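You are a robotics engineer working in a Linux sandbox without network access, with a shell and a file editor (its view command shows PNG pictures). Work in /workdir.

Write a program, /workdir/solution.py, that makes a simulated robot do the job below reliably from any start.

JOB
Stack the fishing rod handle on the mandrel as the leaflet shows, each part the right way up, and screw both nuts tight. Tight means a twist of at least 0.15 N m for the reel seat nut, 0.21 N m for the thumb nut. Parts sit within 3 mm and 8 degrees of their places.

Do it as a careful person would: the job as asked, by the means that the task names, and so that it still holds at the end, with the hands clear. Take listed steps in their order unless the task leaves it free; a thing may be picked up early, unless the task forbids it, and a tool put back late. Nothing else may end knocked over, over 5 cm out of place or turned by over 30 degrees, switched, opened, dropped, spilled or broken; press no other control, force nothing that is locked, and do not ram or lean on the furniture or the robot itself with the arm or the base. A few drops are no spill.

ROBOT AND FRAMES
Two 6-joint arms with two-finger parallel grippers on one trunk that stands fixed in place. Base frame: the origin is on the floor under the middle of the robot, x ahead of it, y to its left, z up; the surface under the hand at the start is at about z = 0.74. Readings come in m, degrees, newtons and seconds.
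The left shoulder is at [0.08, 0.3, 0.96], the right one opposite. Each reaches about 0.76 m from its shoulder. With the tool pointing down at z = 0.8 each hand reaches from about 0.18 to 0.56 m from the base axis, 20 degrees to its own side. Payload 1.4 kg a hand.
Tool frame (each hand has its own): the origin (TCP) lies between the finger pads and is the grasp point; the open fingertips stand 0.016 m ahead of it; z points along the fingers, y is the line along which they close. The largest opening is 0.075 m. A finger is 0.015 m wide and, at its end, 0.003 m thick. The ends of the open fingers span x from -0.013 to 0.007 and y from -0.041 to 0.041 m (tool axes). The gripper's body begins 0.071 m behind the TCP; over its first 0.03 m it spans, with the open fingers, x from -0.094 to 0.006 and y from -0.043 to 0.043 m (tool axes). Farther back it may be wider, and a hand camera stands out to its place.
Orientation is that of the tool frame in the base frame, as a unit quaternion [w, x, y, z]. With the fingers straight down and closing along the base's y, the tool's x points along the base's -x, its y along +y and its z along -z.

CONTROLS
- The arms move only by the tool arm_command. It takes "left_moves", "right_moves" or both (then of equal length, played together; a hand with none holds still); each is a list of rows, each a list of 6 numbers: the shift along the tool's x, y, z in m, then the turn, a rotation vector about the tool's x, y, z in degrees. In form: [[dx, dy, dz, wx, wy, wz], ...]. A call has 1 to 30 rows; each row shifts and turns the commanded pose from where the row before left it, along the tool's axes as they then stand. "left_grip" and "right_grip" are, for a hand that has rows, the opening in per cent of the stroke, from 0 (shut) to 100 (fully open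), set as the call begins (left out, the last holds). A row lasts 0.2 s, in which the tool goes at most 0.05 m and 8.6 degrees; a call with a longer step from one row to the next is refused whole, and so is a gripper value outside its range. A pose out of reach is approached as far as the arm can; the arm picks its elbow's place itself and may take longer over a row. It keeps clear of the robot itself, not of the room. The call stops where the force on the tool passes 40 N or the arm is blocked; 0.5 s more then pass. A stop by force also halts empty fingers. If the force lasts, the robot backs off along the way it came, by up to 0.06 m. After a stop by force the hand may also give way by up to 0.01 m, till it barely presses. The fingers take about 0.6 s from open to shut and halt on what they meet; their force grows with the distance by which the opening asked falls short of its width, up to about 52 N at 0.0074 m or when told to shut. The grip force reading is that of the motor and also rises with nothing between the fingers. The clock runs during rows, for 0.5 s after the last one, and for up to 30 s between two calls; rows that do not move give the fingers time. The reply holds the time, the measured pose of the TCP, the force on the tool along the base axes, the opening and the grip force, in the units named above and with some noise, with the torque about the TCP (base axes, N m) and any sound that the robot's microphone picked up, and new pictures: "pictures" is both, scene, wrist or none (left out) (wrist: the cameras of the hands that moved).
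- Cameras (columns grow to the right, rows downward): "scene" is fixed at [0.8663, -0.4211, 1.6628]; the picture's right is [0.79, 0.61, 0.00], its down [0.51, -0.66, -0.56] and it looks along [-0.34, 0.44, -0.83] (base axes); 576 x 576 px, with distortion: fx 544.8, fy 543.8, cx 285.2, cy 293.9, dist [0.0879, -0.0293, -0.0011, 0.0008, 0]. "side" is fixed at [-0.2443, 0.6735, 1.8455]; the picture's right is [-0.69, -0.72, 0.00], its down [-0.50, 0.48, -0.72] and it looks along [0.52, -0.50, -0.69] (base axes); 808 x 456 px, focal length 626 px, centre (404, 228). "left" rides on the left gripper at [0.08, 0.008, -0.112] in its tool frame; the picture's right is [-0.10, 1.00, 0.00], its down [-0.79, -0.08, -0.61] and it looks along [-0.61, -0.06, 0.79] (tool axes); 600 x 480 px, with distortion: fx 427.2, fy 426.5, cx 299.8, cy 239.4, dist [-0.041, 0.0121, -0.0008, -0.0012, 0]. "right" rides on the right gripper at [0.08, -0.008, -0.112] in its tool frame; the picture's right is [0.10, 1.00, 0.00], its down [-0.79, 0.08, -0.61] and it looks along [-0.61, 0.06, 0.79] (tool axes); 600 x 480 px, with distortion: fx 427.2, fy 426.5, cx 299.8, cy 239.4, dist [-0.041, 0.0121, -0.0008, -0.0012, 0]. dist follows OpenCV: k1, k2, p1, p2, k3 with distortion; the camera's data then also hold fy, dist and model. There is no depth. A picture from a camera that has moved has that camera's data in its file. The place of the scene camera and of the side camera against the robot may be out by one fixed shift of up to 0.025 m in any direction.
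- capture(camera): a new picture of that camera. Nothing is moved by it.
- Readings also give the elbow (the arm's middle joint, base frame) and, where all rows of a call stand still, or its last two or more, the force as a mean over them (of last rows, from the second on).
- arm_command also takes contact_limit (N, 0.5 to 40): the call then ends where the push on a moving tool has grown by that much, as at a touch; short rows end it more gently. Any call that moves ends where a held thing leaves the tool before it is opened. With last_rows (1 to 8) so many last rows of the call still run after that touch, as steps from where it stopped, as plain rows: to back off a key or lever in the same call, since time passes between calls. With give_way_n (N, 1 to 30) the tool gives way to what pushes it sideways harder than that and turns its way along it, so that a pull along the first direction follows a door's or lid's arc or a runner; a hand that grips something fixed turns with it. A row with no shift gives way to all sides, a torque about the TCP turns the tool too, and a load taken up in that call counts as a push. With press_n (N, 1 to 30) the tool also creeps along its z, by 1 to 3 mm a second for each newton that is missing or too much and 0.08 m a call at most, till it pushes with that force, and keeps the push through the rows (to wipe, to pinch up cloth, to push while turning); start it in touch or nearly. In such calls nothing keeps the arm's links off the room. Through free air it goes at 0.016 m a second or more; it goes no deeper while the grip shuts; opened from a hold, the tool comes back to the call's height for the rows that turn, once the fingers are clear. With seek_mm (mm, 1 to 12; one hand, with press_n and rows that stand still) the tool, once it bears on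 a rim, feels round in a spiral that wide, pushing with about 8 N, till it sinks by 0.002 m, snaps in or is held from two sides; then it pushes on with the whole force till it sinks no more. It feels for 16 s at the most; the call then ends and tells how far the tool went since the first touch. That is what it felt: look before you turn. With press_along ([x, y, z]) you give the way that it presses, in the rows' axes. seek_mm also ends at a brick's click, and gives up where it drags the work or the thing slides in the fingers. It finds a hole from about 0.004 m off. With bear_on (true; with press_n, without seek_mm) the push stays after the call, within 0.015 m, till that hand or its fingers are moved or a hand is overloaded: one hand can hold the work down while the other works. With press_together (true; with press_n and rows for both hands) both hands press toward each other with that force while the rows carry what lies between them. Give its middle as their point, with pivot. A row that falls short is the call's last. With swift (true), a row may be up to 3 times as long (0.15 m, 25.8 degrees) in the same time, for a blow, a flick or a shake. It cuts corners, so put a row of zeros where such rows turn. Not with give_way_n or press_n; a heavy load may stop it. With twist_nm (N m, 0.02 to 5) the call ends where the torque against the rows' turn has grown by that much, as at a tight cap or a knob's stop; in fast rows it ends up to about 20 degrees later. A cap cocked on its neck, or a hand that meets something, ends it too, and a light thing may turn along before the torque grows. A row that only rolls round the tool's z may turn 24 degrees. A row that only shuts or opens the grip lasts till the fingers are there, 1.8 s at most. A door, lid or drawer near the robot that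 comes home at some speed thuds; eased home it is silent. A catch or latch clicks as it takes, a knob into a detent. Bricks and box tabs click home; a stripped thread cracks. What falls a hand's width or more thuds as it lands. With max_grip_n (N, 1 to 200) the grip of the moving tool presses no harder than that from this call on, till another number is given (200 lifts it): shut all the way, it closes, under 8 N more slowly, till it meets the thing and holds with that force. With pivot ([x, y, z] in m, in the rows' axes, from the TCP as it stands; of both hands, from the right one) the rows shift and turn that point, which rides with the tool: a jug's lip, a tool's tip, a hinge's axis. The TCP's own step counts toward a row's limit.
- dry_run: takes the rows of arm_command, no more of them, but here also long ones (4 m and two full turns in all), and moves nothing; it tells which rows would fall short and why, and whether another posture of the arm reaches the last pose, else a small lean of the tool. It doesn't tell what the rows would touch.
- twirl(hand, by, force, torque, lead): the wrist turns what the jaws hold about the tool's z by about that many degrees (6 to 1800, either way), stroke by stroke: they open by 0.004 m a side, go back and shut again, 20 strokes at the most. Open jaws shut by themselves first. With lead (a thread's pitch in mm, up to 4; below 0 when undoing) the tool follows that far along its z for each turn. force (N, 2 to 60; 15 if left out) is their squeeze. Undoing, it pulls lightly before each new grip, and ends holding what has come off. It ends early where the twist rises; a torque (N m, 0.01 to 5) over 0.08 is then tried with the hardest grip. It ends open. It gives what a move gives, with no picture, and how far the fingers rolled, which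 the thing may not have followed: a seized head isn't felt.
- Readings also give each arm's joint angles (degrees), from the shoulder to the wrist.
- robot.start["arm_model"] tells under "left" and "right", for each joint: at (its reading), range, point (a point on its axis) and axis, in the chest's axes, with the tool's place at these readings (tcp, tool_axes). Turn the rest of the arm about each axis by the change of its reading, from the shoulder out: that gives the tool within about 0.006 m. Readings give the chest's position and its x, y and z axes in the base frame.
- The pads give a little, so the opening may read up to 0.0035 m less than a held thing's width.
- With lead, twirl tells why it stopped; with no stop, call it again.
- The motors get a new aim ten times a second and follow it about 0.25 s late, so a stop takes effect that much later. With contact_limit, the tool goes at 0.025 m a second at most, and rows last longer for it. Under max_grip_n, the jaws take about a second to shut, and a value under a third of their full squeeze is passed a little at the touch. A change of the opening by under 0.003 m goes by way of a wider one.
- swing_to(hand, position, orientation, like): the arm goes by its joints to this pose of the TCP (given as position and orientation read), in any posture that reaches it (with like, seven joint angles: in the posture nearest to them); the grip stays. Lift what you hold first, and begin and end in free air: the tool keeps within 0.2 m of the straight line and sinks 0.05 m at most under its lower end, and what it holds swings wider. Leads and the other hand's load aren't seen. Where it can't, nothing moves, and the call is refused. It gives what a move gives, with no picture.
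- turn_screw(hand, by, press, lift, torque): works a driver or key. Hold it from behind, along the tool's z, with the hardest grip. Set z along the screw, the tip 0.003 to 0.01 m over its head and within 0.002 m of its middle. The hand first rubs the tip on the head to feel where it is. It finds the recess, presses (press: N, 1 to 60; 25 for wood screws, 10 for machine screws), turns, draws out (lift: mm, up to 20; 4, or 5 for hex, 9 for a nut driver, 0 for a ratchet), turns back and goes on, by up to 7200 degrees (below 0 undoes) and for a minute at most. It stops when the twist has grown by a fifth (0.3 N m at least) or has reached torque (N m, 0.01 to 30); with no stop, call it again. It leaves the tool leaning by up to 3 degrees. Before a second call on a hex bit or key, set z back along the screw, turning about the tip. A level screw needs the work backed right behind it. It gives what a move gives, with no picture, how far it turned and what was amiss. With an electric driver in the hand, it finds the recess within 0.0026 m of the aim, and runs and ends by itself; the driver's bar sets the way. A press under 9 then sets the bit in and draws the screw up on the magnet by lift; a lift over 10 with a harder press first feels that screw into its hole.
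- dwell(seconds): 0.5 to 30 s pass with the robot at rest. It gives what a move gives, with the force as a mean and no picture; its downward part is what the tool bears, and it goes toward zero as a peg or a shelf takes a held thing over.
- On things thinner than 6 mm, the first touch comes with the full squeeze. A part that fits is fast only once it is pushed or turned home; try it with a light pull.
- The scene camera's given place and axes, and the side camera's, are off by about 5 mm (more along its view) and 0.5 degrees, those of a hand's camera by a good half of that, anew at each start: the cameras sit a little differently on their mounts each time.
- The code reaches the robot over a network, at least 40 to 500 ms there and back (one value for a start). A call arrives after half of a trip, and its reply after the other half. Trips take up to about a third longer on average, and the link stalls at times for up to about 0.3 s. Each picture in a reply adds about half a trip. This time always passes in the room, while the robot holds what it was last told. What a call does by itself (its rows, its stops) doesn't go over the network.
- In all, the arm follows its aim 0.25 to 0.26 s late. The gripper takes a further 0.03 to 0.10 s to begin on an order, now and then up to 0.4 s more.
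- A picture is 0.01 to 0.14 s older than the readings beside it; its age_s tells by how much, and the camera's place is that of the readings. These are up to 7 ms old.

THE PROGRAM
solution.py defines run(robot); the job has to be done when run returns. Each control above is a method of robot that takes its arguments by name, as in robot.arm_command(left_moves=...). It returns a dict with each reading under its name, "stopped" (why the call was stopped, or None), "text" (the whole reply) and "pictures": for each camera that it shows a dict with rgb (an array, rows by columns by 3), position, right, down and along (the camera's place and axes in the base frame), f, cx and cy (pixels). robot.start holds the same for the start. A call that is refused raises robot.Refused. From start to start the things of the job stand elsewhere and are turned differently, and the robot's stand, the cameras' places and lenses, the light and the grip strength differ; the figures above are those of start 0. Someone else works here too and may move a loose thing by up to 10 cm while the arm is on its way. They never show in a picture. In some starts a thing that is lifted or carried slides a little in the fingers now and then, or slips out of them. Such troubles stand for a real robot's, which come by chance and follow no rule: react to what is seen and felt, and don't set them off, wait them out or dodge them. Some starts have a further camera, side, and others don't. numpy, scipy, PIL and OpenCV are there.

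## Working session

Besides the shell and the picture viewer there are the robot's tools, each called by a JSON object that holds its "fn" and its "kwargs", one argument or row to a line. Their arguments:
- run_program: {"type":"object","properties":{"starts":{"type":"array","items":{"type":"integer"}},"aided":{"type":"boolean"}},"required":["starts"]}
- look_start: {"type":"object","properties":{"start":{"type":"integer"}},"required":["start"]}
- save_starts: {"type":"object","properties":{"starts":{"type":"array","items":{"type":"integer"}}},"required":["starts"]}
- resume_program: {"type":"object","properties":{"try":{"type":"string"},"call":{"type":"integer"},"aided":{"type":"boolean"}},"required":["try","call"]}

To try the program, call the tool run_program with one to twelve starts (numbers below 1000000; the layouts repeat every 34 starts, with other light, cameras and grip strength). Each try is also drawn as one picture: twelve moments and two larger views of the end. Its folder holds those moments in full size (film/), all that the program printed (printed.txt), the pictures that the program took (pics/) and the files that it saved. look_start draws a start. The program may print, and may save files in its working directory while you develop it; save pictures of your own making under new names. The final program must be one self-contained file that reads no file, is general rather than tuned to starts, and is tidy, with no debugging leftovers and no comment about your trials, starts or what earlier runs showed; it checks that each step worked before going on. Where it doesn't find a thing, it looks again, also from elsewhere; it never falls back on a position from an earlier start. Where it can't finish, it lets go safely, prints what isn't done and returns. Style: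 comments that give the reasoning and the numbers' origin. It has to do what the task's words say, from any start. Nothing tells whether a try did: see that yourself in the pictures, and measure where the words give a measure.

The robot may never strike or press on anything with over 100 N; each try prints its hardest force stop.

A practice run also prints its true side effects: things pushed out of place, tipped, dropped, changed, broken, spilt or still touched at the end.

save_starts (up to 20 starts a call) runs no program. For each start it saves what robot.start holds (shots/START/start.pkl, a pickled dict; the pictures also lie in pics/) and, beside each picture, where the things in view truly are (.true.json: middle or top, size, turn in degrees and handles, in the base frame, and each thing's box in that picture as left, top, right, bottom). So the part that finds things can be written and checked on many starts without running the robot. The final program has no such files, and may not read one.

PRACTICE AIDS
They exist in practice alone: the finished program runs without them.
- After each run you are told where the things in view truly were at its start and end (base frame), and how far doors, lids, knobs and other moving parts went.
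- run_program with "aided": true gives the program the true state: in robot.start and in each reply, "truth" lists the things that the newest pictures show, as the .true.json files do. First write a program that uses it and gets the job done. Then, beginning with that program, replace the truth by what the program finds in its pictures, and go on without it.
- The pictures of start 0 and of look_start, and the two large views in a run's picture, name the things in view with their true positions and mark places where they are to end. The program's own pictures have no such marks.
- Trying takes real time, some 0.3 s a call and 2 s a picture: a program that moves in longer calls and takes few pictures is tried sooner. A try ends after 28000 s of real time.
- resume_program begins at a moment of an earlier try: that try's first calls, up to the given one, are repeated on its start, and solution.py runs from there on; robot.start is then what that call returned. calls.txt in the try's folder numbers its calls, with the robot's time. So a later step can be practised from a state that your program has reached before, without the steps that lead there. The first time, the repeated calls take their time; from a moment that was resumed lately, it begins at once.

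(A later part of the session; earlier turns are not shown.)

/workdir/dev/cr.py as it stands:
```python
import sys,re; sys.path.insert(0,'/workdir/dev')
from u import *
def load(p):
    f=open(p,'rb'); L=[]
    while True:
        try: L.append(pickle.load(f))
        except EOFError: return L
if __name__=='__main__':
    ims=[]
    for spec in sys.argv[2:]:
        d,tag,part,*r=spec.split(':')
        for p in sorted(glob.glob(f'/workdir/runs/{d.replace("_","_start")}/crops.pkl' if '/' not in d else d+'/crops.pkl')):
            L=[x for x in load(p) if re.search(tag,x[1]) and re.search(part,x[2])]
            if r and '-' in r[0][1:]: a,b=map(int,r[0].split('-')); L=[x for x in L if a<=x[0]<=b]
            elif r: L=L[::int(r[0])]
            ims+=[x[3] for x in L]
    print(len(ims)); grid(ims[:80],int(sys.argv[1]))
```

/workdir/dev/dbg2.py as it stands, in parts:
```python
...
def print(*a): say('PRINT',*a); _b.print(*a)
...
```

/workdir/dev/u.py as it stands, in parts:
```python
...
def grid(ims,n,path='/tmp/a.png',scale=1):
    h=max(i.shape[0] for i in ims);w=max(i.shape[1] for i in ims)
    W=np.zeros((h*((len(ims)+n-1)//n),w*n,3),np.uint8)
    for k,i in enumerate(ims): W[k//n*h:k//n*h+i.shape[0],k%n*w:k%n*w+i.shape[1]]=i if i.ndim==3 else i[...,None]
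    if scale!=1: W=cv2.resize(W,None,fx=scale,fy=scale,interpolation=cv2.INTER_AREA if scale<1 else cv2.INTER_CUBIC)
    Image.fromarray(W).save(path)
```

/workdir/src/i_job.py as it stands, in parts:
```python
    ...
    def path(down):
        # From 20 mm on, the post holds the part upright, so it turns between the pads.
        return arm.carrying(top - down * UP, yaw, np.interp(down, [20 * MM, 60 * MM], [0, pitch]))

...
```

```bash
cd /workdir && python3 - <<'E'
import sys; sys.path.insert(0,'dev')
from cr import *
L=load(f'runs/017_start7/log.pkl')
grid([cv2.imdecode(L[i][2]['pictures']['right']['rgb'],1)[::-1,::-1] for i in(560,565,571)],3,scale=.7)
L=load(f'runs/017_start4/log.pkl')
print(L[127][2]['text'][:300],L[127][2]['stopped'],[l for l in L[128][2]['text'].split('\n') if 'reach' in l],L[128][2]['left_joint angles'],L[233][2]['left_joint angles'],L[250][2]['left_joint angles'])
E
grep -l dry_run runs/*/calls.txt; grep -h -i -m6 -E "row|posture" runs/00[345]*/printed.txt | cut -c1-400; grep -c "out of reach" runs/017*/out.txt
```

```text
time_s: 201.9
left_position: [0.3073, 0.299, 0.8266]
left_orientation: [0.315, -0.034, 0.948, 0.039]
left_contact_force: [0.0, -0.5, 0.8]
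left_torque: [0.03, 0.01, 0.0]
left_finger_gap: 0.044
left_finger_force: 0.1
left_joint angles: [4.7, -14.4, 0.0, 160.6, -2.4, 98.3, 6.1]
left_elbow: [0.0149, 0.3 None ["left hand out of reach, approached as far as the arm can: row 1 (row 1: the arm would meet the robot's body; short by 0.011 m and 4.0 degrees)"] [4.7, -14.4, 0.0, 160.6, -2.4, 98.3, 6.1] [1.2, -14.8, 0.0, 159.8, 4.7, 113.5, 29.5] [-30.0, -12.0, 0.0, 155.5, 10.9, 59.0, -40.2]
runs/017_start1/out.txt:0
runs/017_start10/out.txt:0
runs/017_start2/out.txt:0
runs/017_start4/out.txt:62
runs/017_start5/out.txt:0
runs/017_start6/out.txt:0
runs/017_start7/out.txt:0
runs/017_start9/out.txt:0
```

View /tmp/a.png

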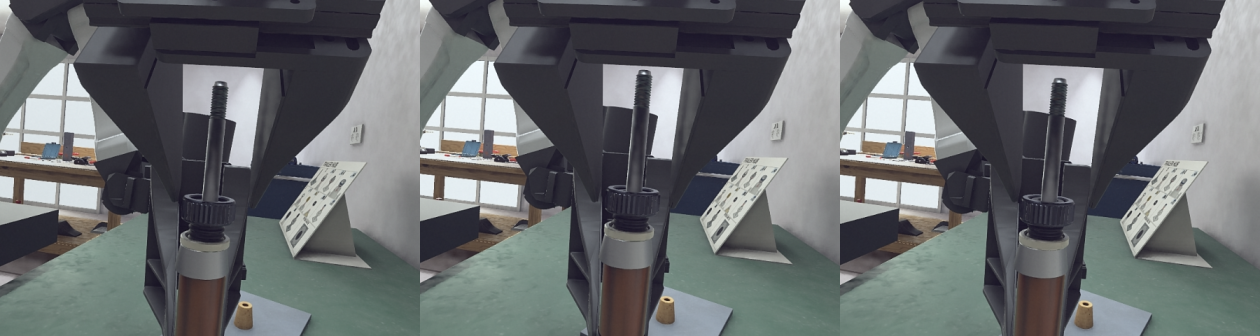

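```bash
cd /workdir/runs && f(){ grep -B$3 -m${4:-1} "PRINT $2" 017_start$1/out.txt | sed 's/ F\[[^]]*\] Tz[^ ]*//; s/  */ /g; s/ arm / /' | grep -v cap | cut -c1-150; echo; }; f 1 "red burl ring: it left" 5 2; f 1 "cushion ring: it left" 4; f 5 "cork ring: it left" 4; f 7 "winding check: it left" 16; f 5 "red burl ring: it doesn" 125 | grep -v '#' | head -28;  f 7 "cushion ring: it doesn" 140 | grep -v '#' | head -30
```

```text
 #255 t407/944 L1 [642. 326.4 772.6] g44.3/0
 #256 t408/946 L1 [642. 326.8 772.1] g28.1/22
 #257 t410/948 L3 [639.7 326.6 814.5] g28.1/21
travel left ((0, 0), (0, 9), (9, 6)) 8.1 [0. 0.1 1.4]
 #258 t413/953 L16 [ 477.2 151.7 1011.9] g0.0/2 heard: thud stopped in row 11 (left hand): the held thing left the tool; the commanded pose is now the
PRINT red burl ring: it left the fingers
--
 #266 t423/968 L1 [547.5 231. 770.3] g44.0/0
 #267 t424/970 L1 [548.5 231. 770.4] g27.0/21
 #268 t426/972 L3 [549.7 231.2 813. ] g27.0/21
travel left ((0, 0), (0, 9), (9, 6)) 6.8 [0. 0. 1.2]
 #269 t429/976 L14 [ 458.7 136.3 1004.7] g0.0/8 heard: thud stopped in row 9 (left hand): the held thing left the tool; the commanded pose is now the 
PRINT red burl ring: it left the fingers

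 #455 t674/1357 R1 [ 480.2 -130.1 771.7] g23.5/22
 #456 t676/1358 R3 [ 479.4 -129.3 815.4] g23.5/22
travel right ((0, 0), (0, 9), (9, 6)) 7.5 [0. 0. 2.3]
 #457 t680/1362 R13 [ 475.7 43.9 1064.3] g0.0/0 heard: thud stopped in row 13 (right hand): the held thing left the tool; the commanded pose is now th
PRINT cushion ring: it left the fingers

 #343 t550/1122 L1 [450.9 371.9 763.2] g28.1/26
 #344 t551/1123 L3 [451.3 372.6 807.1] g28.1/25
travel left ((0, 0), (0, 9), (9, 6)) 7.3 [0. 0. 1.1]
 #345 t555/1128 L15 [ 494. 66.4 1058. ] g0.0/40 heard: thud stopped in row 15 (left hand): the held thing left the tool; the commanded pose is now the
PRINT cork ring: it left the fingers

measure [81.1 87.2 93.8 84.9 87.7] [ 0.5 -0.6 0.4 0.3] [ 0.1 0.1 -1.1] [-0.8 0.5 0. ]
 #698 t1002/2835 R1 [ 496.7 50.9 1041.9] g16.8/5
 #699 t1003/2836 R1 [ 496.3 52.5 1043.7] g16.8/5
 #700 t1004/2837 R1 [ 496.4 52.2 1043.5] g16.8/5
 #701 t1004/2837 R1 [ 495.3 52.6 1042.9] g16.8/5
 #702 t1006/2841 R4 [ 496.4 53.8 1038.4] g16.8/4
slide -2.9 1.5 28.1 1 [1. 1.2]
 #703 t1010/2846 R19 [ 493.2 52.8 1036.3] g14.6/2
slide 1.5 3.9 28.1 2 [-2.5 -0. ]
 #704 t1012/2849 R13 [ 489.1 50.6 1028.1] g6.8/23 stopped in row 6 (right hand): the held thing left the tool; the commanded pose is now the measured 
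slide 3.9 12.3 28.1 0 [-6.9 -2.4]
 #705 t1013/2851 R4 [ 490.4 48.8 1031.4] g7.3/27
 #706 t1014/2852 R1 [ 494.3 51.9 1041.8] g35.4/0
 #707 t1016/2853 R4 [ 465. 28.9 1069.9] g35.4/0
PRINT winding check: it left the fingers

slide 190.7 190.9 192.2 4 [ 0.3 -1.7]
home cork ring 0.8 [-1.6 0.6 1.2] 0.05
== red burl ring
plan left 11 12 40 1.05
travel left ((0, 3), (3, 6), (6, 6)) 4.3 [0.2 0.1 0. ]
sight 0.92 0.23 [ 1. -1.1 1.5]
sight 0.75 0.49 [1.2 1.5 0.6]
foot [535.3 295. 751.1] [ 0.8 -0.3 2.1]
travel left ((0, 0), (0, 9), (9, 6)) 7.3 [0. 0. 1.5]
measure [84.8 85.2 87.6 77.3 75. ] [ 0.6 1. 0.9 -0.5] [ 1.1 -0.7 -0.8] [ 0.3 -0.7 -0. ]
slide -2.7 7.0 166.8 0 [-0.3 0.3]
slide 7.0 13.6 166.8 0 [-0. 0.4]
slide 13.6 45.6 166.8 0 [ 3.6 -1.7]
slide 45.6 160.7 166.8 0 [ 4.1 -2.8]
slide 160.7 160.7 166.8 1 [ 4.1 -2.8]
slide 160.7 156.7 166.8 2 [ 3.7 -2.8]
slide 156.7 153.8 166.8 3 [ 3.5 -2.3]
slide 153.8 150.6 166.8 4 [ 3.2 -3.1]
measure [92.7 86.3 81.7 76.8 66.8] [-0.2 -0.3 0.7 -0.4] [-1.5 0.2 -0.1] [ 4.3 9.2 -0. ]
measure [89. 86.1 85.5 79.6 81.4] [-0.3 -0.5 0.8 -0.4] [-0.3 0.7 0.6] [ 0.3 -1.8 0. ]
slide -3.0 6.2 166.8 0 [0.3 1. ]
slide 6.2 13.0 166.8 0 [-0.1 1.3]
slide 13.0 44.5 166.8 0 [ 1.7 -1.1]
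slide 44.5 161.6 166.8 0 [ 3.1 -1.1]
slide 161.6 162.1 166.8 1 [ 2.9 -1.4]
slide 162.1 160.3 166.8 2 [ 2. -1.5]
slide 160.3 159.4 166.8 3 [ 2.1 -1. ]
slide 159.4 158.9 166.8 4 [ 1.7 -1.7]
travel right ((0, 0), (0, 9), (9, 6)) 7.8 [0. 0. 1.4]
measure [91.4 87.7 89.8 84.7 89. ] [ 0.1 -0.1 0.5 0.4] [-0.3 -0.1 -1.3] [-1.4 1.8 0. ]
slide -2.6 6.0 51.1 0 [-0.5 -0.2]
slide 6.0 11.7 51.1 0 [-0.2 0.1]
slide 11.7 44.8 51.1 0 [-0.3 -0.1]
slide 44.8 49.4 51.1 0 [-0.6 -0.5]
slide 49.4 49.4 51.1 1 [-0.7 -0.5]
slide 49.4 54.3 51.1 0 [-2.6 -2.5]
measure [81.7 92.9 86.5 84. 85.9] [-1.3 1.5 -0.4 -0.3] [-0.2 -0.1 0.5] [-0.1 0.3 -0. ]
slide -3.4 4.3 34.0 0 [0.6 0.8]
slide 4.3 8.7 34.0 0 [0.4 0.4]
slide 8.7 13.5 34.0 0 [0.8 1.1]
slide 13.5 31.1 34.0 0 [-0.8 0.3]
slide 31.1 31.1 34.0 1 [-0.8 0.2]
slide 31.1 34.1 34.0 0 [-0.6 -0.5]
home sliding hood 0.87 [1.2 3.2 1. ] 0.66
== cushion ring
plan right -12 -30 52 1.05
travel right ((0, 0), (0, 4), (4, 4)) 3.2 [0. 0. 0.]
sight 0.89 0.07 [ 1.8 3.3 -0.7]
sight 0.86 0.23 [ 2. 1.5 -0.9]
foot [ 498.1 -158.1 756.1] [ 2.3 4.4 -0.9]
travel right ((0, 0), (0, 9), (9, 6)) 7.6 [0. 0. 2.2]
measure [90.4 87.6 90.1 73. 79.7] [ 0.4 -0.4 0.8 0.6] [-0.2 0.7 -0.5] [-2. 4.9 -0.1]
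slide -3.0 5.1 51.1 0 [-0.3 0.4]
slide 5.1 9.7 51.1 0 [-0.4 0.4]
slide 9.7 37.3 51.1 0 [-0.2 0.6]
slide 37.3 49.9 51.1 0 [-0.1 0.6]
measure [80.6 88.6 89. 66.2 83.3] [-1.4 1.6 -0.3 -0.2] [-1.1 1.4 -0.6] [-0.6 -0.4 0. ]
slide -2.7 2.6 19.0 1 [0.5 0.4]
```

```bash
cd /workdir && cat dev/build.sh && wc -l src/* && cat src/a_head.py src/b_parts.py
```

```text
cd /workdir
if [ "$1" = final ]; then cat src/[a-z]_*.py | grep -v '#DEV$' > solution.py; else cat src/[a-z]_*.py dev/dbg2.py $1 > solution.py; fi
  234 src/a_head.py
   77 src/b_parts.py
  154 src/c_view.py
   92 src/d_kin.py
  104 src/e_arm.py
   90 src/f_find.py
  115 src/g_cal.py
  207 src/h_bench.py
  433 src/i_job.py
 1506 total
from copy import copy
from dataclasses import dataclass
from functools import lru_cache
from itertools import product

import cv2
import numpy as np
from scipy.optimize import linear_sum_assignment
from scipy.spatial import ConvexHull
from scipy.spatial.transform import Rotation

MM = 0.001
UP = np.array([0.0, 0.0, 1.0])
TABLE_Z = 0.740
TRAY_Z = TABLE_Z + 9 * MM
STRIP_Z = TRAY_Z + 8 * MM
FLANGE_Z = 0.764
TIP_Z = 1.026
BENCH = ((0.22, 0.76), (-0.52, 0.56))


class Trouble(Exception):
    """A step didn't work."""


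# ---------------------------------------------------------------- geometry

def pose(position=(0, 0, 0), turn=(0, 0, 0)):
    """4 x 4 pose from a position and a rotation vector in radians."""
    result = np.eye(4)
    result[:3, :3] = cv2.Rodrigues(np.array(turn, float))[0]
    result[:3, 3] = position
    return result


def inverse(frame):
    return np.linalg.inv(frame)


def apply(frame, points):
    return np.asarray(points) @ frame[:3, :3].T + frame[:3, 3]


def turn_of(rotation):
    return Rotation.from_matrix(rotation[:3, :3]).as_rotvec()


def moved(frame, shift=(0, 0, 0), turn=(0, 0, 0)):
    """The frame shifted, and turned about its own origin, in base axes."""
    result = pose(frame[:3, 3] + shift, turn)
    result[:3, :3] = result[:3, :3] @ frame[:3, :3]
    return result


def difference(goal, frame):
    """Shift and turn for which moved(frame, shift, turn) is the goal."""
    return goal[:3, 3] - frame[:3, 3], turn_of(goal[:3, :3] @ frame[:3, :3].T)


def between(start, goal, step, turn_step):
    """Evenly spaced poses on the straight way, without the start; turn_step in degrees."""
    shift, turn = difference(goal, start)
    count = int(max(np.linalg.norm(shift) / step, np.degrees(np.linalg.norm(turn)) / turn_step)) + 1
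    return [moved(start, share * shift, share * turn) for share in np.arange(1, count + 1) / count]


def heading(yaw):
    return np.array([np.cos(np.radians(yaw)), np.sin(np.radians(yaw)), 0.0])


def tool_pose(position, yaw, tilt):
    """Fingers closing level, pointing along yaw, raised by tilt from straight down."""
    result = pose(position)
    result[:3, :3] = Rotation.from_euler("ZY", [yaw, 180 - tilt], degrees=True).as_matrix()
    return result


def unit(vectors):
    return vectors / (np.linalg.norm(vectors, axis=-1, keepdims=True) + 1e-12)


class Shape:
    """A turned body: (radius, height) corners from the foot up and a bore radius, in mm."""

    def __init__(self, corners, bore=0.0, rims=slice(None)):
        self.corners = np.array(corners, float) * MM
        self.bore = bore * MM
        self.rims = self.corners[rims]
        self.radius = self.corners[:, 0].max()
        self.height = self.corners[-1, 1]

    def radius_at(self, height):
        return np.interp(height, self.corners[:, 1], self.corners[:, 0], left=0, right=0)

    def cloud(self):
        """Points all over the flanks, at most 6 mm apart, for clearance."""
        rings = [ring for start, end in zip(self.corners, self.corners[1:])
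                 for ring in np.linspace(start, end, int(np.linalg.norm(end - start) / (6 * MM)) + 2)]
        return np.array([radius * heading(yaw) + height * UP for radius, height in rings
                         for yaw in np.linspace(0, 360, int(radius / MM) + 1, endpoint=False)])

    def distance(self, points):
        """How far each point is at least from the body."""
        return np.max([np.hypot(*points.T[:2]) - self.radius, -points[:, 2], points[:, 2] - self.height], axis=0)

    def hides(self, points, eye):
        """Which points the body covers for the eye (all in the body's frame)."""
        rays = unit(eye - points)
        nearest = -(points[:, :2] * rays[:, :2]).sum(1) / ((rays[:, :2] ** 2).sum(1) + 1e-9)
        reach = np.clip(nearest[:, None] + np.linspace(-20, 20, 21) * MM,
                        MM, np.linalg.norm(eye - points, axis=1)[:, None])
        probes = points[:, None] + reach[..., None] * rays[:, None]
        inside = np.hypot(probes[..., 0], probes[..., 1]) < self.radius_at(probes[..., 2]) - 0.1 * MM
        return inside.any(1)

    def outline(self, eye, spacing=MM):
        """Points and tangents of the edges that show to an eye in the body's frame."""
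        points, tangents = [], []
        rims = list(self.rims)
        if self.bore and not 0 < eye[2] < self.height:
            rims.append((self.bore, self.height if eye[2] > 0 else 0.0))
        for radius, height in rims:
            angle = np.linspace(0, 2 * np.pi, int(2 * np.pi * radius / spacing) + 4, endpoint=False)
            points.append(np.c_[radius * np.cos(angle), radius * np.sin(angle), 0 * angle + height])
            tangents.append(np.c_[-np.sin(angle), np.cos(angle), 0 * angle])
        for (r0, h0), (r1, h1) in zip(self.corners, self.corners[1:]):
            if h1 - h0 < MM:
                continue
            # A cone's flank turns away from the eye where this cosine is met.
            cosine = (r0 + (r1 - r0) / (h1 - h0) * (eye[2] - h0)) / np.hypot(*eye[:2])
            if abs(cosine) >= 1:
                continue
            count = int((h1 - h0) / spacing) + 1
            share = (np.arange(count)[:, None] + 0.5) / count
            for angle in np.arctan2(eye[1], eye[0]) + np.arccos(cosine) * np.array([-1, 1]):
                outward = np.array([np.cos(angle), np.sin(angle), 0])
                low, high = r0 * outward + h0 * UP, r1 * outward + h1 * UP
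                points.append(low + share * (high - low))
                tangents.append(np.tile(unit(high - low), (count, 1)))
        points, tangents = np.vstack(points), np.vstack(tangents)
        shown = ~self.hides(points, eye)
        return points[shown], tangents[shown]

    def surface(self, eye):
        """Points well inside the faces that show to the eye, for reading the colour."""
        facing = np.arctan2(eye[1], eye[0])
        heights = np.linspace(0.25, 0.75, 3) * self.height
        rings = [(self.radius_at(height), height, 1.0) for height in heights if self.height > 3 * MM]
        if not rings or eye[2] - self.height > 0.3 * np.hypot(*eye[:2]):
            rings += [((self.corners[-1, 0] + self.bore) / 2, self.height, arc) for arc in (2.4, 2.8)]
        return np.array([(radius * np.cos(angle), radius * np.sin(angle), height)
                         for radius, height, arc in rings for angle in facing + np.linspace(-arc, arc, 9)])


class Block:
    """A wooden block, placed by the middle of its top face; length, width and height in mm."""

    def __init__(self, *size):
        self.size = np.array(size) * MM

    def cloud(self):
        spans = [np.linspace(-side / 2, side / 2, int(side / (6 * MM)) + 2) for side in self.size[:2]]
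        return np.array(list(product(*spans, [0.0])))

    def outline(self, eye, spacing=MM):
        """The top face's edges, and the lower edge of each side that faces the eye."""
        corners = np.array([(1, 1, 0), (1, -1, 0), (-1, -1, 0), (-1, 1, 0)]) * self.size / 2
        points, tangents = [], []
        for start, end in zip(corners, np.roll(corners, 1, 0)):
            edge, middle = np.linspace(start, end, int(np.linalg.norm(end - start) / spacing)), (start + end) / 2
            for drop in (0, self.size[2]) if (eye - middle) @ middle > 0 else (0,):
                points.append(edge - drop * UP)
                tangents.append(np.tile(unit(end - start), (len(edge), 1)))
        return np.vstack(points), np.vstack(tangents)


class Fingers:
    """The outline of both fingertips as the hand's own camera sees it."""

    # Ends of each edge as (tool x, distance outside the pad's face, tool z) in mm:
    # the pad's far edge in two pieces, the tip, and the finger's back.
    EDGES = np.array([[(-15.3, 0, 4), (-7.2, 0, 13)], [(-4, 0.15, 16), (3, 0.15, 16)],
                      [(5.5, 0.5, 16), (5.5, 2, 16)], [(6, 3.1, 13), (6.1, 6.9, -9)]]) * MM

    def __init__(self, gap):
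        self.gap = gap

    def outline(self, eye, spacing=MM):
        points, tangents = [], []
        for sign in (-1, 1):
            for start, end in (self.EDGES + [0, self.gap / 2, 0]) * [1, sign, 1]:
                points.append(np.linspace(start, end, 12))
                tangents.append(np.tile(unit(end - start), (12, 1)))
        return np.vstack(points), np.vstack(tangents)


class Hand:
    """The gripper as convex pieces in the tool frame, for sight lines and clearance."""

    # Cross-sections of a finger: tool z, far end in x, thickness (mm).
    SECTIONS = [(16, -5, 3), (-9, -27, 7), (-28, -50, 12), (-46, -94, 24), (-71, -94, 24)]
    # Rail, motor, camera stalk and camera: their spans in tool x, y and z (mm).
    BLOCKS = [((-94, 6), (-43, 43), (-92, -66)), ((-73, -15), (-29, 29), (-200, -92)),
              ((-15, 75), (-13, 13), (-133, -123)), ((74, 97), (-19, 19), (-139, -120))]

    def __init__(self, gap):
        pieces = [[(x, sign * (gap / MM / 2 + y), z) for z, far, thick in pair for x in (far, 6) for y in (0, thick)]
                  for pair in zip(self.SECTIONS, self.SECTIONS[1:]) for sign in (-1, 1)]
        pieces += [list(product(*spans)) for spans in self.BLOCKS]
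        self.pieces = [np.array(piece) * MM for piece in pieces]
        self.faces = [np.unique(ConvexHull(piece).equations.round(6), axis=0) for piece in self.pieces]

    def cloud(self):
        """The pieces' corners and the points halfway between them."""
        return np.unique([(a + b) / 2 for piece in self.pieces for a, b in product(piece, piece)], axis=0)

    def distance(self, points):
        """How far each point is at least from the hand."""
        return np.min([(points @ faces[:, :3].T + faces[:, 3]).max(1) for faces in self.faces], axis=0)

    def hides(self, points, eye, margin):
        hidden = np.zeros(len(points), bool)
        for faces in self.faces[:-2]:
            outside = points @ faces[:, :3].T + faces[:, 3] - margin
            rate = (eye - points) @ faces[:, :3].T + 1e-12
            crossing = -outside / rate
            enter, leave = np.where(rate < 0, crossing, 0).max(1), np.where(rate > 0, crossing, 1).min(1)
            hidden |= enter < leave
        return hidden


@lru_cache(maxsize=None)
def hand_model(gap_mm):
    return Hand(gap_mm * MM)


# ------------------------------------------------------------------ the kit

@dataclass
class Thread:
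    pitch: float  # mm a turn
    lead_in: float  # mm that the nut slips on before its thread bites
    tight: float  # N m, from the task


@dataclass(eq=False)
class Part:
    name: str
    shape: Shape
    colour: tuple  # as colour_of gives it
    stacked: float = 0.0  # mm from the flange up to its foot in the finished handle
    level: float = TRAY_Z  # what it is laid out on
    low: float = 3.0  # mm from its foot up to the fingertips' lower corner
    squeeze: float = 25.0  # N
    thread: Thread = None

    @property
    def home_z(self):
        return FLANGE_Z + self.stacked * MM

    @property
    def opening(self):
        """The gap that leaves each finger 8 mm of room."""
        return 2 * self.shape.radius + 16 * MM


@dataclass
class Post:
    """Something that parts are slipped over; its shape hangs down from the top at z."""
    shape: Shape
    z: float


ROD_RADIUS = 3.8
BARREL_RADIUS = 8.3
MANDREL = Part("mandrel", Shape([(18, -1), (18, 0), (ROD_RADIUS, 0), (ROD_RADIUS, 30)], rims=[1]),
               (4.7, 0.05, 0.06), level=FLANGE_Z)
ROD = Shape([(18, -1), (18, 0), (ROD_RADIUS, 0), (ROD_RADIUS, (TIP_Z - FLANGE_Z) / MM)], rims=[1])
TIP = Post(Shape([(ROD_RADIUS, -55), (ROD_RADIUS, -19), (3.5, -19), (3.5, -3), (2.4, 0)], rims=[1, 4]), TIP_Z)
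TIP_END = Shape([(3.5, -6), (3.5, -3), (2.4, 0)], rims=[2])
BEYOND_TIP = Shape([(3.5, 1), (3.5, 7)], rims=[])
BASE = Block(120, 90, 20)
BASE_Z = TABLE_Z + 20 * MM
STRIP = Block(40, 10, 8)

BURL = Shape([(14, 0), (14, 12.7)], 4.7)
CORK = Shape([(14, 0), (14, 25.4)], 4.7)
SEAT = Part("reel seat", Shape([(12, 0), (12, 15), (BARREL_RADIUS, 15), (BARREL_RADIUS, 88)], 4.7),
            (4.1, 0.08, -0.17), 114.9, low=32)
BARREL = Post(Shape([(BARREL_RADIUS, -60), (BARREL_RADIUS, 0)], rims=[1]), SEAT.home_z + SEAT.shape.height)
PARTS = [
    Part("butt cap", Shape([(11, 0), (14.5, 4), (14.5, 18)], 4.7), (4.2, 0.05, -0.17), 0.0, low=4),
    Part("dark burl ring", BURL, (4.2, 0.31, -0.03), 18.0),
    Part("cork ring", CORK, (4.8, 0.20, 0.24), 30.7, low=6),
    Part("green burl ring", BURL, (4.3, -0.35, 0.22), 56.1),
    Part("cork ring", CORK, (4.8, 0.20, 0.24), 68.8, low=6),
    Part("red burl ring", BURL, (4.2, 0.66, -0.13), 94.2),
    Part("trim ring", Shape([(14, 0), (14, 8)], 4.7), (4.4, -0.16, -0.33), 106.9, low=1.5),
    SEAT,
    Part("wooden insert", Shape([(11, 0), (11, 38)], 9), (4.3, 0.26, 0.03), 129.9, TABLE_Z, low=17),
    Part("sliding hood", Shape([(13.2, 0), (11.2, 13)], 9), (4.7, 0.15, 0.15), 167.9, low=0.7, squeeze=8),
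    Part("cushion ring", Shape([(11.9, 0), (11.9, 4)], 9), (5.1, 0.08, 0.10), 180.9, STRIP_Z, low=-3),
    Part("reel seat nut", Shape([(12.2, 0), (12.2, 11)], 8.5), (4.2, 0.13, -0.08), 184.9, low=1.5,
         thread=Thread(3.0, 9.0, 0.15)),
    Part("tapered foregrip", Shape([(13.5, 0), (9.3, 30)], 4.7), (4.7, 0.22, 0.23), 202.9, low=1, squeeze=12),
    Part("winding check", Shape([(9.5, 0), (6.7, 9)], 4.7), (4.5, 0.28, 0.51), 232.9, low=0.5, squeeze=6),
    Part("clamp washer", Shape([(11.5, 0), (11.5, 2)], 4.7), (4.8, 0.01, -0.05), 241.9, STRIP_Z, low=-4),
    Part("thumb nut", Shape([(7.5, 0), (7.5, 5), (15, 5), (15, 14)], 4), (4.3, 0.13, 0.36), 243.9, TABLE_Z, low=4,
         thread=Thread(1.25, 11.0, 0.21)),
]
SHAPES = {part.name: part.shape for part in PARTS}  #DEV
```

```bash
cd /workdir && cat src/i_job.py
```

```text
# ------------------------------------------------------------------ picking

ROD_CLEARING_TILT = 57  # from this tilt on, the gripper's body passes behind the rod


def grasp_pose(foot, low, yaw, tilt):
    """The tool with its fingertips' lower corner 1 mm past an upright axis and low mm over foot."""
    return tool_pose(foot + MM * (heading(yaw) + low * UP), yaw, tilt) @ pose([-5.5 * MM, 0, -16 * MM])


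def grip_height(part, foot):
    """The fingertips can reach below a thin part only while it lies on its strip."""
    return part.low if abs(foot[2] - STRIP_Z) < 4 * MM else max(part.low, 0.0)


def hover_pose(foot, yaw):
    """From here the camera looks down at about 37 degrees on a part, below the fingertips."""
    return tool_pose(foot - 35 * MM * heading(yaw) + 80 * MM * UP, yaw, 36)


def plan_pick(bench, part, failed):
    """The arm, yaw and tilt with the most room round the part, and a free view of it."""
    foot, obstacles = bench.places[part], bench.obstacles(but=[part])
    low = grip_height(part, foot)
    near = [(shape, at) for shape, at in bench.things([part]) if np.linalg.norm(at - foot) < 0.16]

    def cost(arm, yaw, tilt):
        again = sum(arm is before and abs(yaw - was) < 10 for before, was, _ in failed)
        stretch = np.linalg.norm(foot - arm.points[0])
        return abs(yaw - arm.bearing(foot)) / 100 + max(52 - tilt, 0) / 20 + abs(52 - tilt) / 60 + 3 * stretch + again

    def penalty(plan):
        arm, yaw, tilt = plan
        grasp, hover = grasp_pose(foot, low, yaw, tilt), hover_pose(foot, yaw)
        over_tip = bench.on_axis(TIP_Z + 20 * MM)
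        if not arm.reaches(grasp, hover, grasp_pose(over_tip, low, arm.bearing(over_tip), tilt)):
            return np.inf
        eye = apply(grasp, [80 * MM, 0, -112 * MM]) + 18 * MM * UP
        hidden = sum(shape.hides(part.shape.cloud() + foot - at, eye - at).mean() for shape, at in near)
        return (2 * hidden + obstacles.crowding(hover, part.opening, 25 * MM)
                + max(obstacles.crowding(grasp, gap, 14 * MM) for gap in (part.opening, 2 * part.shape.radius)))

    plans = [(arm, arm.bearing(foot) + turn, tilt) for arm in bench.arms if foot[1] * arm.sign > -0.12
             for turn in range(-66, 67, 6) for tilt in (58, 52, 49, 46, 40)]
    total, plan = cheapest([(cost(*plan), plan) for plan in plans], penalty)
    say("plan", plan[0].side, round(plan[1]), round(plan[1] - plan[0].bearing(foot)), plan[2], round(penalty(plan), 2))  #DEV
    return plan


def sight(bench, arm, part, foot, reach):
    """A sighting of the part near foot; someone may have moved it while the arm was on its way."""
    view = bench.look(arm, part)
    seen = locate(view, part.shape, pose(foot), reach, 10 * MM)
    fault = colour_fault(view, part, seen.frame)
    show(view, f"c{fault:.1f}", (part.shape, seen))  #DEV
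    say("sight", round(seen.score, 2), round(fault, 2), (seen.frame[:3, 3] - foot) * 1e3)  #DEV
    if seen.score - 0.05 * fault < 0.55:
        bench.forget(part)
        raise Trouble("it isn't where it was")
    return Sighting(view, part, seen)


def pick(bench, part, arm, yaw, tilt):
    foot = bench.places[part]
    low = grip_height(part, foot)
    bench.make_room(arm, foot)
    bench.travel(arm, hover_pose(foot, yaw), part.opening)
    steep = sight(bench, arm, part, foot, 10 * MM)
    foot = along_ray(steep.view, steep.frame()[:3, 3], foot[2])
    try:
        # The second view is nearly level, and tells the part's height as this arm has it.
        arm.settle(grasp_pose(foot, low + 18, yaw, tilt), 4 * MM)
        foot = triangulate([steep, sight(bench, arm, part, foot, 5 * MM)])
        say("foot", foot * 1e3, (foot - bench.places[part]) * 1e3)  #DEV
        keep(bench, "foot", foot)  #DEV
        surprise, bench.places[part] = foot - bench.places[part], foot
        if np.linalg.norm(surprise) > 10 * MM or abs(surprise[2]) > 5 * MM:
            raise Trouble("it stands elsewhere than planned")
        arm.settle(grasp_pose(foot, low + 4, yaw, tilt), 1.5 * MM)
        if arm.settle(grasp_pose(foot, low, yaw, tilt), 1.5 * MM) > 5 * MM:
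            raise Trouble("the fingers don't get down round it")
        arm.close(part.squeeze)
        if not arm.holds(part):
            arm.open(part.opening)
            raise Trouble("the fingers didn't close on it")
        # Closing centres the part between the fingers.
        tool = arm.true_pose()
        foot = foot + tool[:3, 1] * (tool[:3, 1] @ (tool[:3, 3] - foot))
        arm.load, arm.grip = part, inverse(tool) @ pose(foot, np.radians(yaw) * UP)
        arm.origin = bench.forget(part), yaw
    finally:
        arm.move(drawn_back(arm.true_pose(), 0, 45 * MM), step=15 * MM)
    arm.check_load()


def put_back(bench, arm):
    """Stands the load where it was picked up."""
    part, (foot, yaw) = arm.load, arm.origin
    bench.make_room(arm, foot)
    bench.travel(arm, arm.carrying(foot + 45 * MM * UP, yaw))
    arm.move(arm.carrying(foot, yaw), step=8 * MM)
    arm.open(part.opening)
    bench.places[part] = foot
    arm.move(arm.carrying(foot + 45 * MM * UP, yaw), step=15 * MM)


# ----------------------------------------------------------------- stacking

def tilt_of(frame):
    return np.degrees(np.arccos(-frame[2, 2]))


def pitch_needed(arm, foot):
    """By how much the fingers must rise for the gripper's body, 66 mm behind the TCP, to miss the rod."""
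    tool = arm.carrying(foot, 0)
    if (TIP_Z - tool[2, 3]) * -tool[2, 2] < 64 * MM:
        return 0.0
    return max(ROD_CLEARING_TILT - tilt_of(tool), 0.0)


def watch_pose(bench, arm, yaw):
    """Where the other hand's camera sees the tip from below, square to the working hand."""
    yaw += 90 * arm.sign
    return tool_pose(bench.on_axis(0.975) - 110 * MM * heading(yaw), yaw, 50)


def plan_stacking(bench, arm):
    """The yaw at which the hand has most room, down at the load's place in the stack."""
    part = arm.load
    home = bench.on_axis(part.home_z)
    obstacles = bench.obstacles(but=[MANDREL] + PARTS[:PARTS.index(part)])

    def penalty(yaw):
        release = arm.carrying(home, yaw, pitch_needed(arm, home))
        if not (arm.reaches(release, arm.carrying(bench.on_axis(TIP_Z + 10 * MM), yaw))
                and arm.other.reaches(watch_pose(bench, arm, yaw))):
            return 20.0
        return sum(obstacles.crowding(drawn_back(release, back, back), part.opening, 14 * MM) for back in (0, 20 * MM))

    return cheapest([(abs(turn) / 50, arm.bearing(home) + turn) for turn in range(-30, 31, 10)], penalty)[1]


def measure(bench, arm, post, top):
    """Updates the load's pose in the fingers; returns where this arm has the post's top.

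    Each camera tells only what lies across its line of sight, and it tells that against
    the post in the same picture, so the error in the camera's own place drops out.
    """
    shape = arm.load.shape
    own, side = (bench.look(hand, MANDREL, SEAT) for hand in (arm, arm.other))
    misses = []
    for view in own, side:
        across = sight_axes(view, top)[0]
        seen = locate(view, post.shape, pose(top), 6 * MM, 2 * MM)
        misses.append(across * (across @ (seen.frame[:3, 3] - top)) * (seen.score > 0.45))
        view.post = seen  #DEV
    top = top + misses[0]
    side.nudge = misses[0] - misses[1]
    # Between flat pads a part can slide, and turn about the line along which they close.
    pitches = np.radians(np.arange(-20, 21, 5))[:, None] * arm.true_pose()[:3, 1]
    front = locate(own, shape, arm.held(), 3 * MM, 7 * MM, pitches)
    flank = locate(side, shape, front.frame, 7 * MM, 2.5 * MM)
    across, up, _ = sight_axes(side, top)
    shift = flank.frame[:3, 3] - front.frame[:3, 3]
    side.nudge = side.nudge - up * (up @ shift)
    both = fit([own, side], shape, moved(front.frame, across * (across @ shift)), [MM] * 3 + [0.05] * 3, (2, 2, 1.5))
    change = difference(both.frame, arm.held())  #DEV
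    say("measure", np.array([own.post.score, side.post.score, front.score, flank.score, both.score]) * 100, np.array(misses)[:, :2].ravel() * 1e3, change[0] * 1e3, np.degrees(change[1]))  #DEV
    keep(bench, "held", (both.frame, top))  #DEV
    for view in own, side: show(view, "held", (shape, both), (post.shape, Fit(pose(top), view.post.score, None)))  #DEV
    if front.score < 0.5:
        raise Trouble("it sits askew in the fingers")
    arm.grip = inverse(arm.true_pose()) @ both.frame
    return top


def align(bench, arm, post, top, yaw):
    """Brings the load upright over the post; returns where this arm has the post's top."""
    for _ in range(3):
        before = arm.carrying(top + 7 * MM * UP, yaw)
        arm.settle(before, 2 * MM)
        arm.check_load()
        top = measure(bench, arm, post, top)
        shift, turn = difference(arm.carrying(top + 7 * MM * UP, yaw), before)
        if np.linalg.norm(shift) < 4 * MM and np.linalg.norm(turn) < np.radians(7):
            break
    arm.settle(arm.carrying(top + 3 * MM * UP, yaw), 0.7 * MM)
    return top


def wiggle(arm, frame, press, first, last, turns):
    """Presses down while a sideways force, growing from first to last (N), goes round."""
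    angles = np.arange(0, 360 * turns, 60)
    forces = [size * heading(angle) for size, angle in zip(np.linspace(first, last, len(angles)), angles)]
    arm.move(*[arm.pushing(frame, force - press * UP) for force in forces + [0.0]])


def slide(arm, top, yaw, until, pitch=0.0):
    """Takes the load's foot down over a post till it is that far below the top; tells if it got there."""
    def depth():
        return top[2] - arm.held()[2, 3]

    def path(down):
        # From 20 mm on, the post holds the part upright, so it turns between the pads.
        return arm.carrying(top - down * UP, yaw, np.interp(down, [20 * MM, 60 * MM], [0, pitch]))

    stalls = 0
    while depth() < until - 1.5 * MM:
        before = depth()
        if stalls == 0:
            # Short steps at the mouth: the arm gives about 3 mm for each newton.
            goal = min(until, max(before, 0) + (6 * MM if before < 9 * MM else 3 * before))
            arm.move(*[path(down) for down in np.arange(goal, before, -20 * MM)[::-1]],
                     step=np.clip(before / 2, 3 * MM, 21 * MM))
            stalls = int(depth() < (before + goal) / 2 if before > 9 * MM else depth() < goal - 2.2 * MM)
        elif stalls < 4:
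            wiggle(arm, path(before), *((1.5, 0.2, 1.2, 3) if stalls == 1 else (2.5, 1.0, 0.5 * stalls, 2)))
            stalls = 0 if depth() > max(before + 3 * MM, 6 * MM) else stalls + 1
        else:
            return False
        say("slide", round(before * 1e3, 1), round(depth() * 1e3, 1), round(until * 1e3, 1), stalls, (arm.held()[:2, 3] - top[:2]) * 1e3)  #DEV
        if not arm.holds(arm.load):
            return before > 6 * MM  # once on the post it slides home by itself
        if np.linalg.norm(arm.held()[:2, 3] - top[:2]) > 10 * MM:
            return False
    return True


def slip_over(bench, arm, post, top, yaw, end_z):
    """Slips the load over a post and down to end_z; returns where this arm has the post's top."""
    top = np.r_[top[:2], post.z]
    for _ in range(4):
        top = align(bench, arm, post, top, yaw)
        if slide(arm, top, yaw, post.z - end_z, pitch_needed(arm, bench.on_axis(end_z))):
            return top
        arm.move(arm.true_pose(), arm.carrying(top + 7 * MM * UP, yaw), step=8 * MM)
        arm.check_load()
    raise Trouble("it doesn't go on")


def stack(bench, arm):
    """Carries the load to the mandrel and down to its place; screws it tight if it is a nut."""
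    part = arm.load
    yaw = plan_stacking(bench, arm)
    bench.go_and_wait(arm.other, watch_pose(bench, arm, yaw))
    top = bench.on_axis(TIP_Z)
    bench.travel(arm, arm.carrying(top + 20 * MM * UP, yaw))
    post = BARREL if part.shape.bore > BARREL.shape.radius else TIP
    # Fingers that reach below a thin part let it go with their corners level with the stack.
    end_z = post.z - part.thread.lead_in * MM if part.thread else part.home_z + max(-part.low, 1.0) * MM
    try:
        if post is BARREL:
            top = slip_over(bench, arm, TIP, top, yaw, BARREL.z + 8 * MM)
        top = slip_over(bench, arm, post, top, yaw, end_z)
    except Trouble:
        if arm.load:
            arm.move(arm.carrying(np.r_[top[:2], TIP_Z + 20 * MM], yaw), step=10 * MM)
        else:
            let_go(arm, part)
        raise
    bench.places[part] = bench.on_axis(part.home_z)
    if part.thread:
        Screwing(bench, arm, part, top).run(yaw)
    else:
        let_go(arm, part)
    if not sits_home(bench, arm, part):
        say("NOT HOME")  #DEV


def let_go(arm, part):
    """Opens, and draws back slantwise so that the fingers leave the rod and the camera the table."""
    arm.open(part.opening)
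    arm.correct()
    arm.move(drawn_back(arm.true_pose(), 40 * MM, 25 * MM), step=15 * MM)


def sits_home(bench, arm, part):
    view = bench.look(arm, part, MANDREL)
    seen = locate(view, part.shape, pose(bench.on_axis(part.home_z)), 4 * MM, 4 * MM)
    show(view, "home", (part.shape, seen))  #DEV
    say("home", part.name, round(seen.score, 2), (seen.frame[:3, 3] - bench.on_axis(part.home_z)) * 1e3, round(colour_fault(view, part, seen.frame), 2))  #DEV
    return seen.score > 0.5 and abs(seen.frame[2, 3] - part.home_z) < 3 * MM


# ----------------------------------------------------------------- screwing

RUNNING_SQUEEZE = 25  # N: enough for the twist to show when the nut seats


class Screwing:
    """Runs a nut down by swinging the whole hand round the rod, stroke by stroke."""

    def __init__(self, bench, arm, nut, top):
        self.bench, self.arm, self.nut = bench, arm, nut
        self.foot = top - nut.thread.lead_in * MM * UP
        swing = [yaw for yaw in arm.bearing(top) + np.arange(-55, 56, 5) if arm.reaches(self.at(yaw))]
        self.first, self.last = max(swing), min(swing)

    def at(self, yaw):
        return grasp_pose(self.foot, self.nut.low, yaw, 50 if self.nut.home_z < BARREL.z else 55)

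    def arc(self, start, end):
        return np.linspace(start, end, int(abs(end - start) / 7.5) + 2)[1:]

    def run(self, yaw):
        holder = self.arm.other if self.nut.home_z < BARREL.z else None
        try:
            if holder:
                self.hold_seat(holder)
            else:
                self.bench.park(self.arm.other)
            self.run_down(yaw)
        finally:
            let_go(self.arm, self.nut)
            if holder:
                holder.open(50 * MM)
                holder.move(drawn_back(holder.true_pose(), 60 * MM, 20 * MM), step=15 * MM)

    def hold_seat(self, holder):
        """The seat is loose on the rod: level fingers hold its collar, under the other hand."""
        yaw = -78 * holder.sign
        if holder.sign > 0:
            self.last = max(self.last, yaw + 88)
        else:
            self.first = min(self.first, yaw - 88)
        collar = self.bench.on_axis(SEAT.home_z)
        self.bench.travel(holder, drawn_back(grasp_pose(collar, 2.5, yaw, 88), 55 * MM, 10 * MM), 50 * MM)
        for low in 2.5, 4.0, 1.0:
            holder.settle(grasp_pose(collar, low, yaw, 88), 1.5 * MM)
            holder.close(200)
            say("holder gap", holder.reading.gap)  #DEV
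            # The trim ring below is 4 mm wider than the collar, the insert above 2 mm narrower.
            if -1.3 * MM < holder.reading.gap - 2 * SEAT.shape.radius < 2 * MM:
                return
            holder.open(50 * MM)
        raise Trouble("the seat's collar can't be held")

    def regrip(self, yaw, squeeze):
        """Opens, swings back from yaw to the stroke's beginning, and closes at the nut's present height."""
        arm = self.arm
        arm.open(2 * self.nut.shape.radius + 11 * MM)
        arm.move(*[self.at(angle) for angle in self.arc(yaw, self.first)])
        view = self.bench.look(arm, self.nut, MANDREL)
        seen = locate(view, self.nut.shape, pose(self.foot), 4 * MM, 2.5 * MM)
        show(view, "nut", (self.nut.shape, seen))  #DEV
        say("nut", round(seen.score, 2), (seen.frame[:3, 3] - self.foot) * 1e3, round((self.foot[2] - self.nut.home_z) * 1e3, 1), true_now(self.nut.name))  #DEV
        if seen.score > 0.5:
            self.foot[2] = max((self.foot[2] + seen.frame[2, 3]) / 2, self.nut.home_z - MM)
        if np.linalg.norm(difference(self.at(self.first), arm.true_pose())[0]) > 2 * MM:
            arm.settle(self.at(self.first), 1.5 * MM)
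        arm.close(squeeze)

    def yaw_now(self):
        closing = self.arm.true_pose()[:3, 1]
        return np.degrees(np.arctan2(-closing[0], closing[1]))

    def run_down(self, yaw):
        arm, thread = self.arm, self.nut.thread
        start_z = self.foot[2]
        frames = [arm.carrying(self.foot, angle) for angle in self.arc(yaw, self.last)]
        arm.move(*[arm.pushing(frame, -2.5 * UP) for frame in frames if arm.reaches(frame)])
        # Twice the strokes that the thread's length needs: the nut lags the fingers a little.
        strokes = (start_z - self.nut.home_z) / (thread.pitch * MM) * 360 / (self.first - self.last)
        for _ in range(int(2 * strokes)):
            self.regrip(self.yaw_now(), RUNNING_SQUEEZE)
            press = 1.0 * (self.foot[2] > start_z - MM)
            stopped = arm.move(*[arm.pushing(self.at(angle), -press * UP) for angle in self.arc(self.first, self.last)],
                               twist_nm=0.15)
            self.foot[2] -= 0.9 * thread.pitch * MM * (self.first - self.yaw_now()) / 360
            say("stroke", round(self.first - self.yaw_now()), arm.reading.torque[2], stopped)  #DEV
            if stopped and self.tighten():
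                if self.foot[2] > self.nut.home_z + 3 * MM:
                    raise Trouble("it is fast before its seat")
                return
        raise Trouble("it doesn't get tight")

    def tighten(self):
        """Turns on with the hardest grip, 2 degrees at a time; tells whether the twist came."""
        self.regrip(self.yaw_now(), 200)
        for turned in range(2, 41, 2):
            self.arm.move(self.at(self.first - turned))
            say("tighten", turned, self.arm.reading.torque[2])  #DEV
            # The reading holds about 0.1 N m of joint friction; the rest is margin.
            if self.arm.reading.torque[2] > self.nut.thread.tight + 0.25:
                return True
        return False


# ------------------------------------------------------------------ the job

def fit_part(bench, part):
    """Gets one part from the bench onto the handle, starting over if a step fails."""
    failed = []
    for _ in range(5):
        say("==", part.name)  #DEV
        if part not in bench.places:
            bench.search(part)
        plan = plan_pick(bench, part, failed)
        arm = plan[0]
        try:
            pick(bench, part, *plan)
            return stack(bench, arm)
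        except Trouble as trouble:
            print(f"{part.name}: {trouble}")
            if part in bench.places and bench.places[part][2] > BASE_Z + 2 * MM:
                raise
            failed.append(plan)
            if arm.load:
                put_back(bench, arm)
    raise Trouble("five attempts failed")


def run(robot):
    robot = spy(robot)  #DEV
    bench = Bench(robot)
    to_do = list(PARTS)
    try:
        bench.survey()
        while to_do:
            fit_part(bench, to_do[0])
            to_do.pop(0)
        print("All parts are stacked and both nuts are tight.")
    except (Trouble, robot.Refused) as trouble:
        print(f"Stopped: {trouble}. Not done: {', '.join(part.name for part in to_do)}.")
    for arm in bench.arms:
        try:
            if arm.load:
                put_back(bench, arm)
            bench.park(arm)
        except (Trouble, robot.Refused) as trouble:
            print(f"The {arm.side} hand isn't parked: {trouble}.")
```

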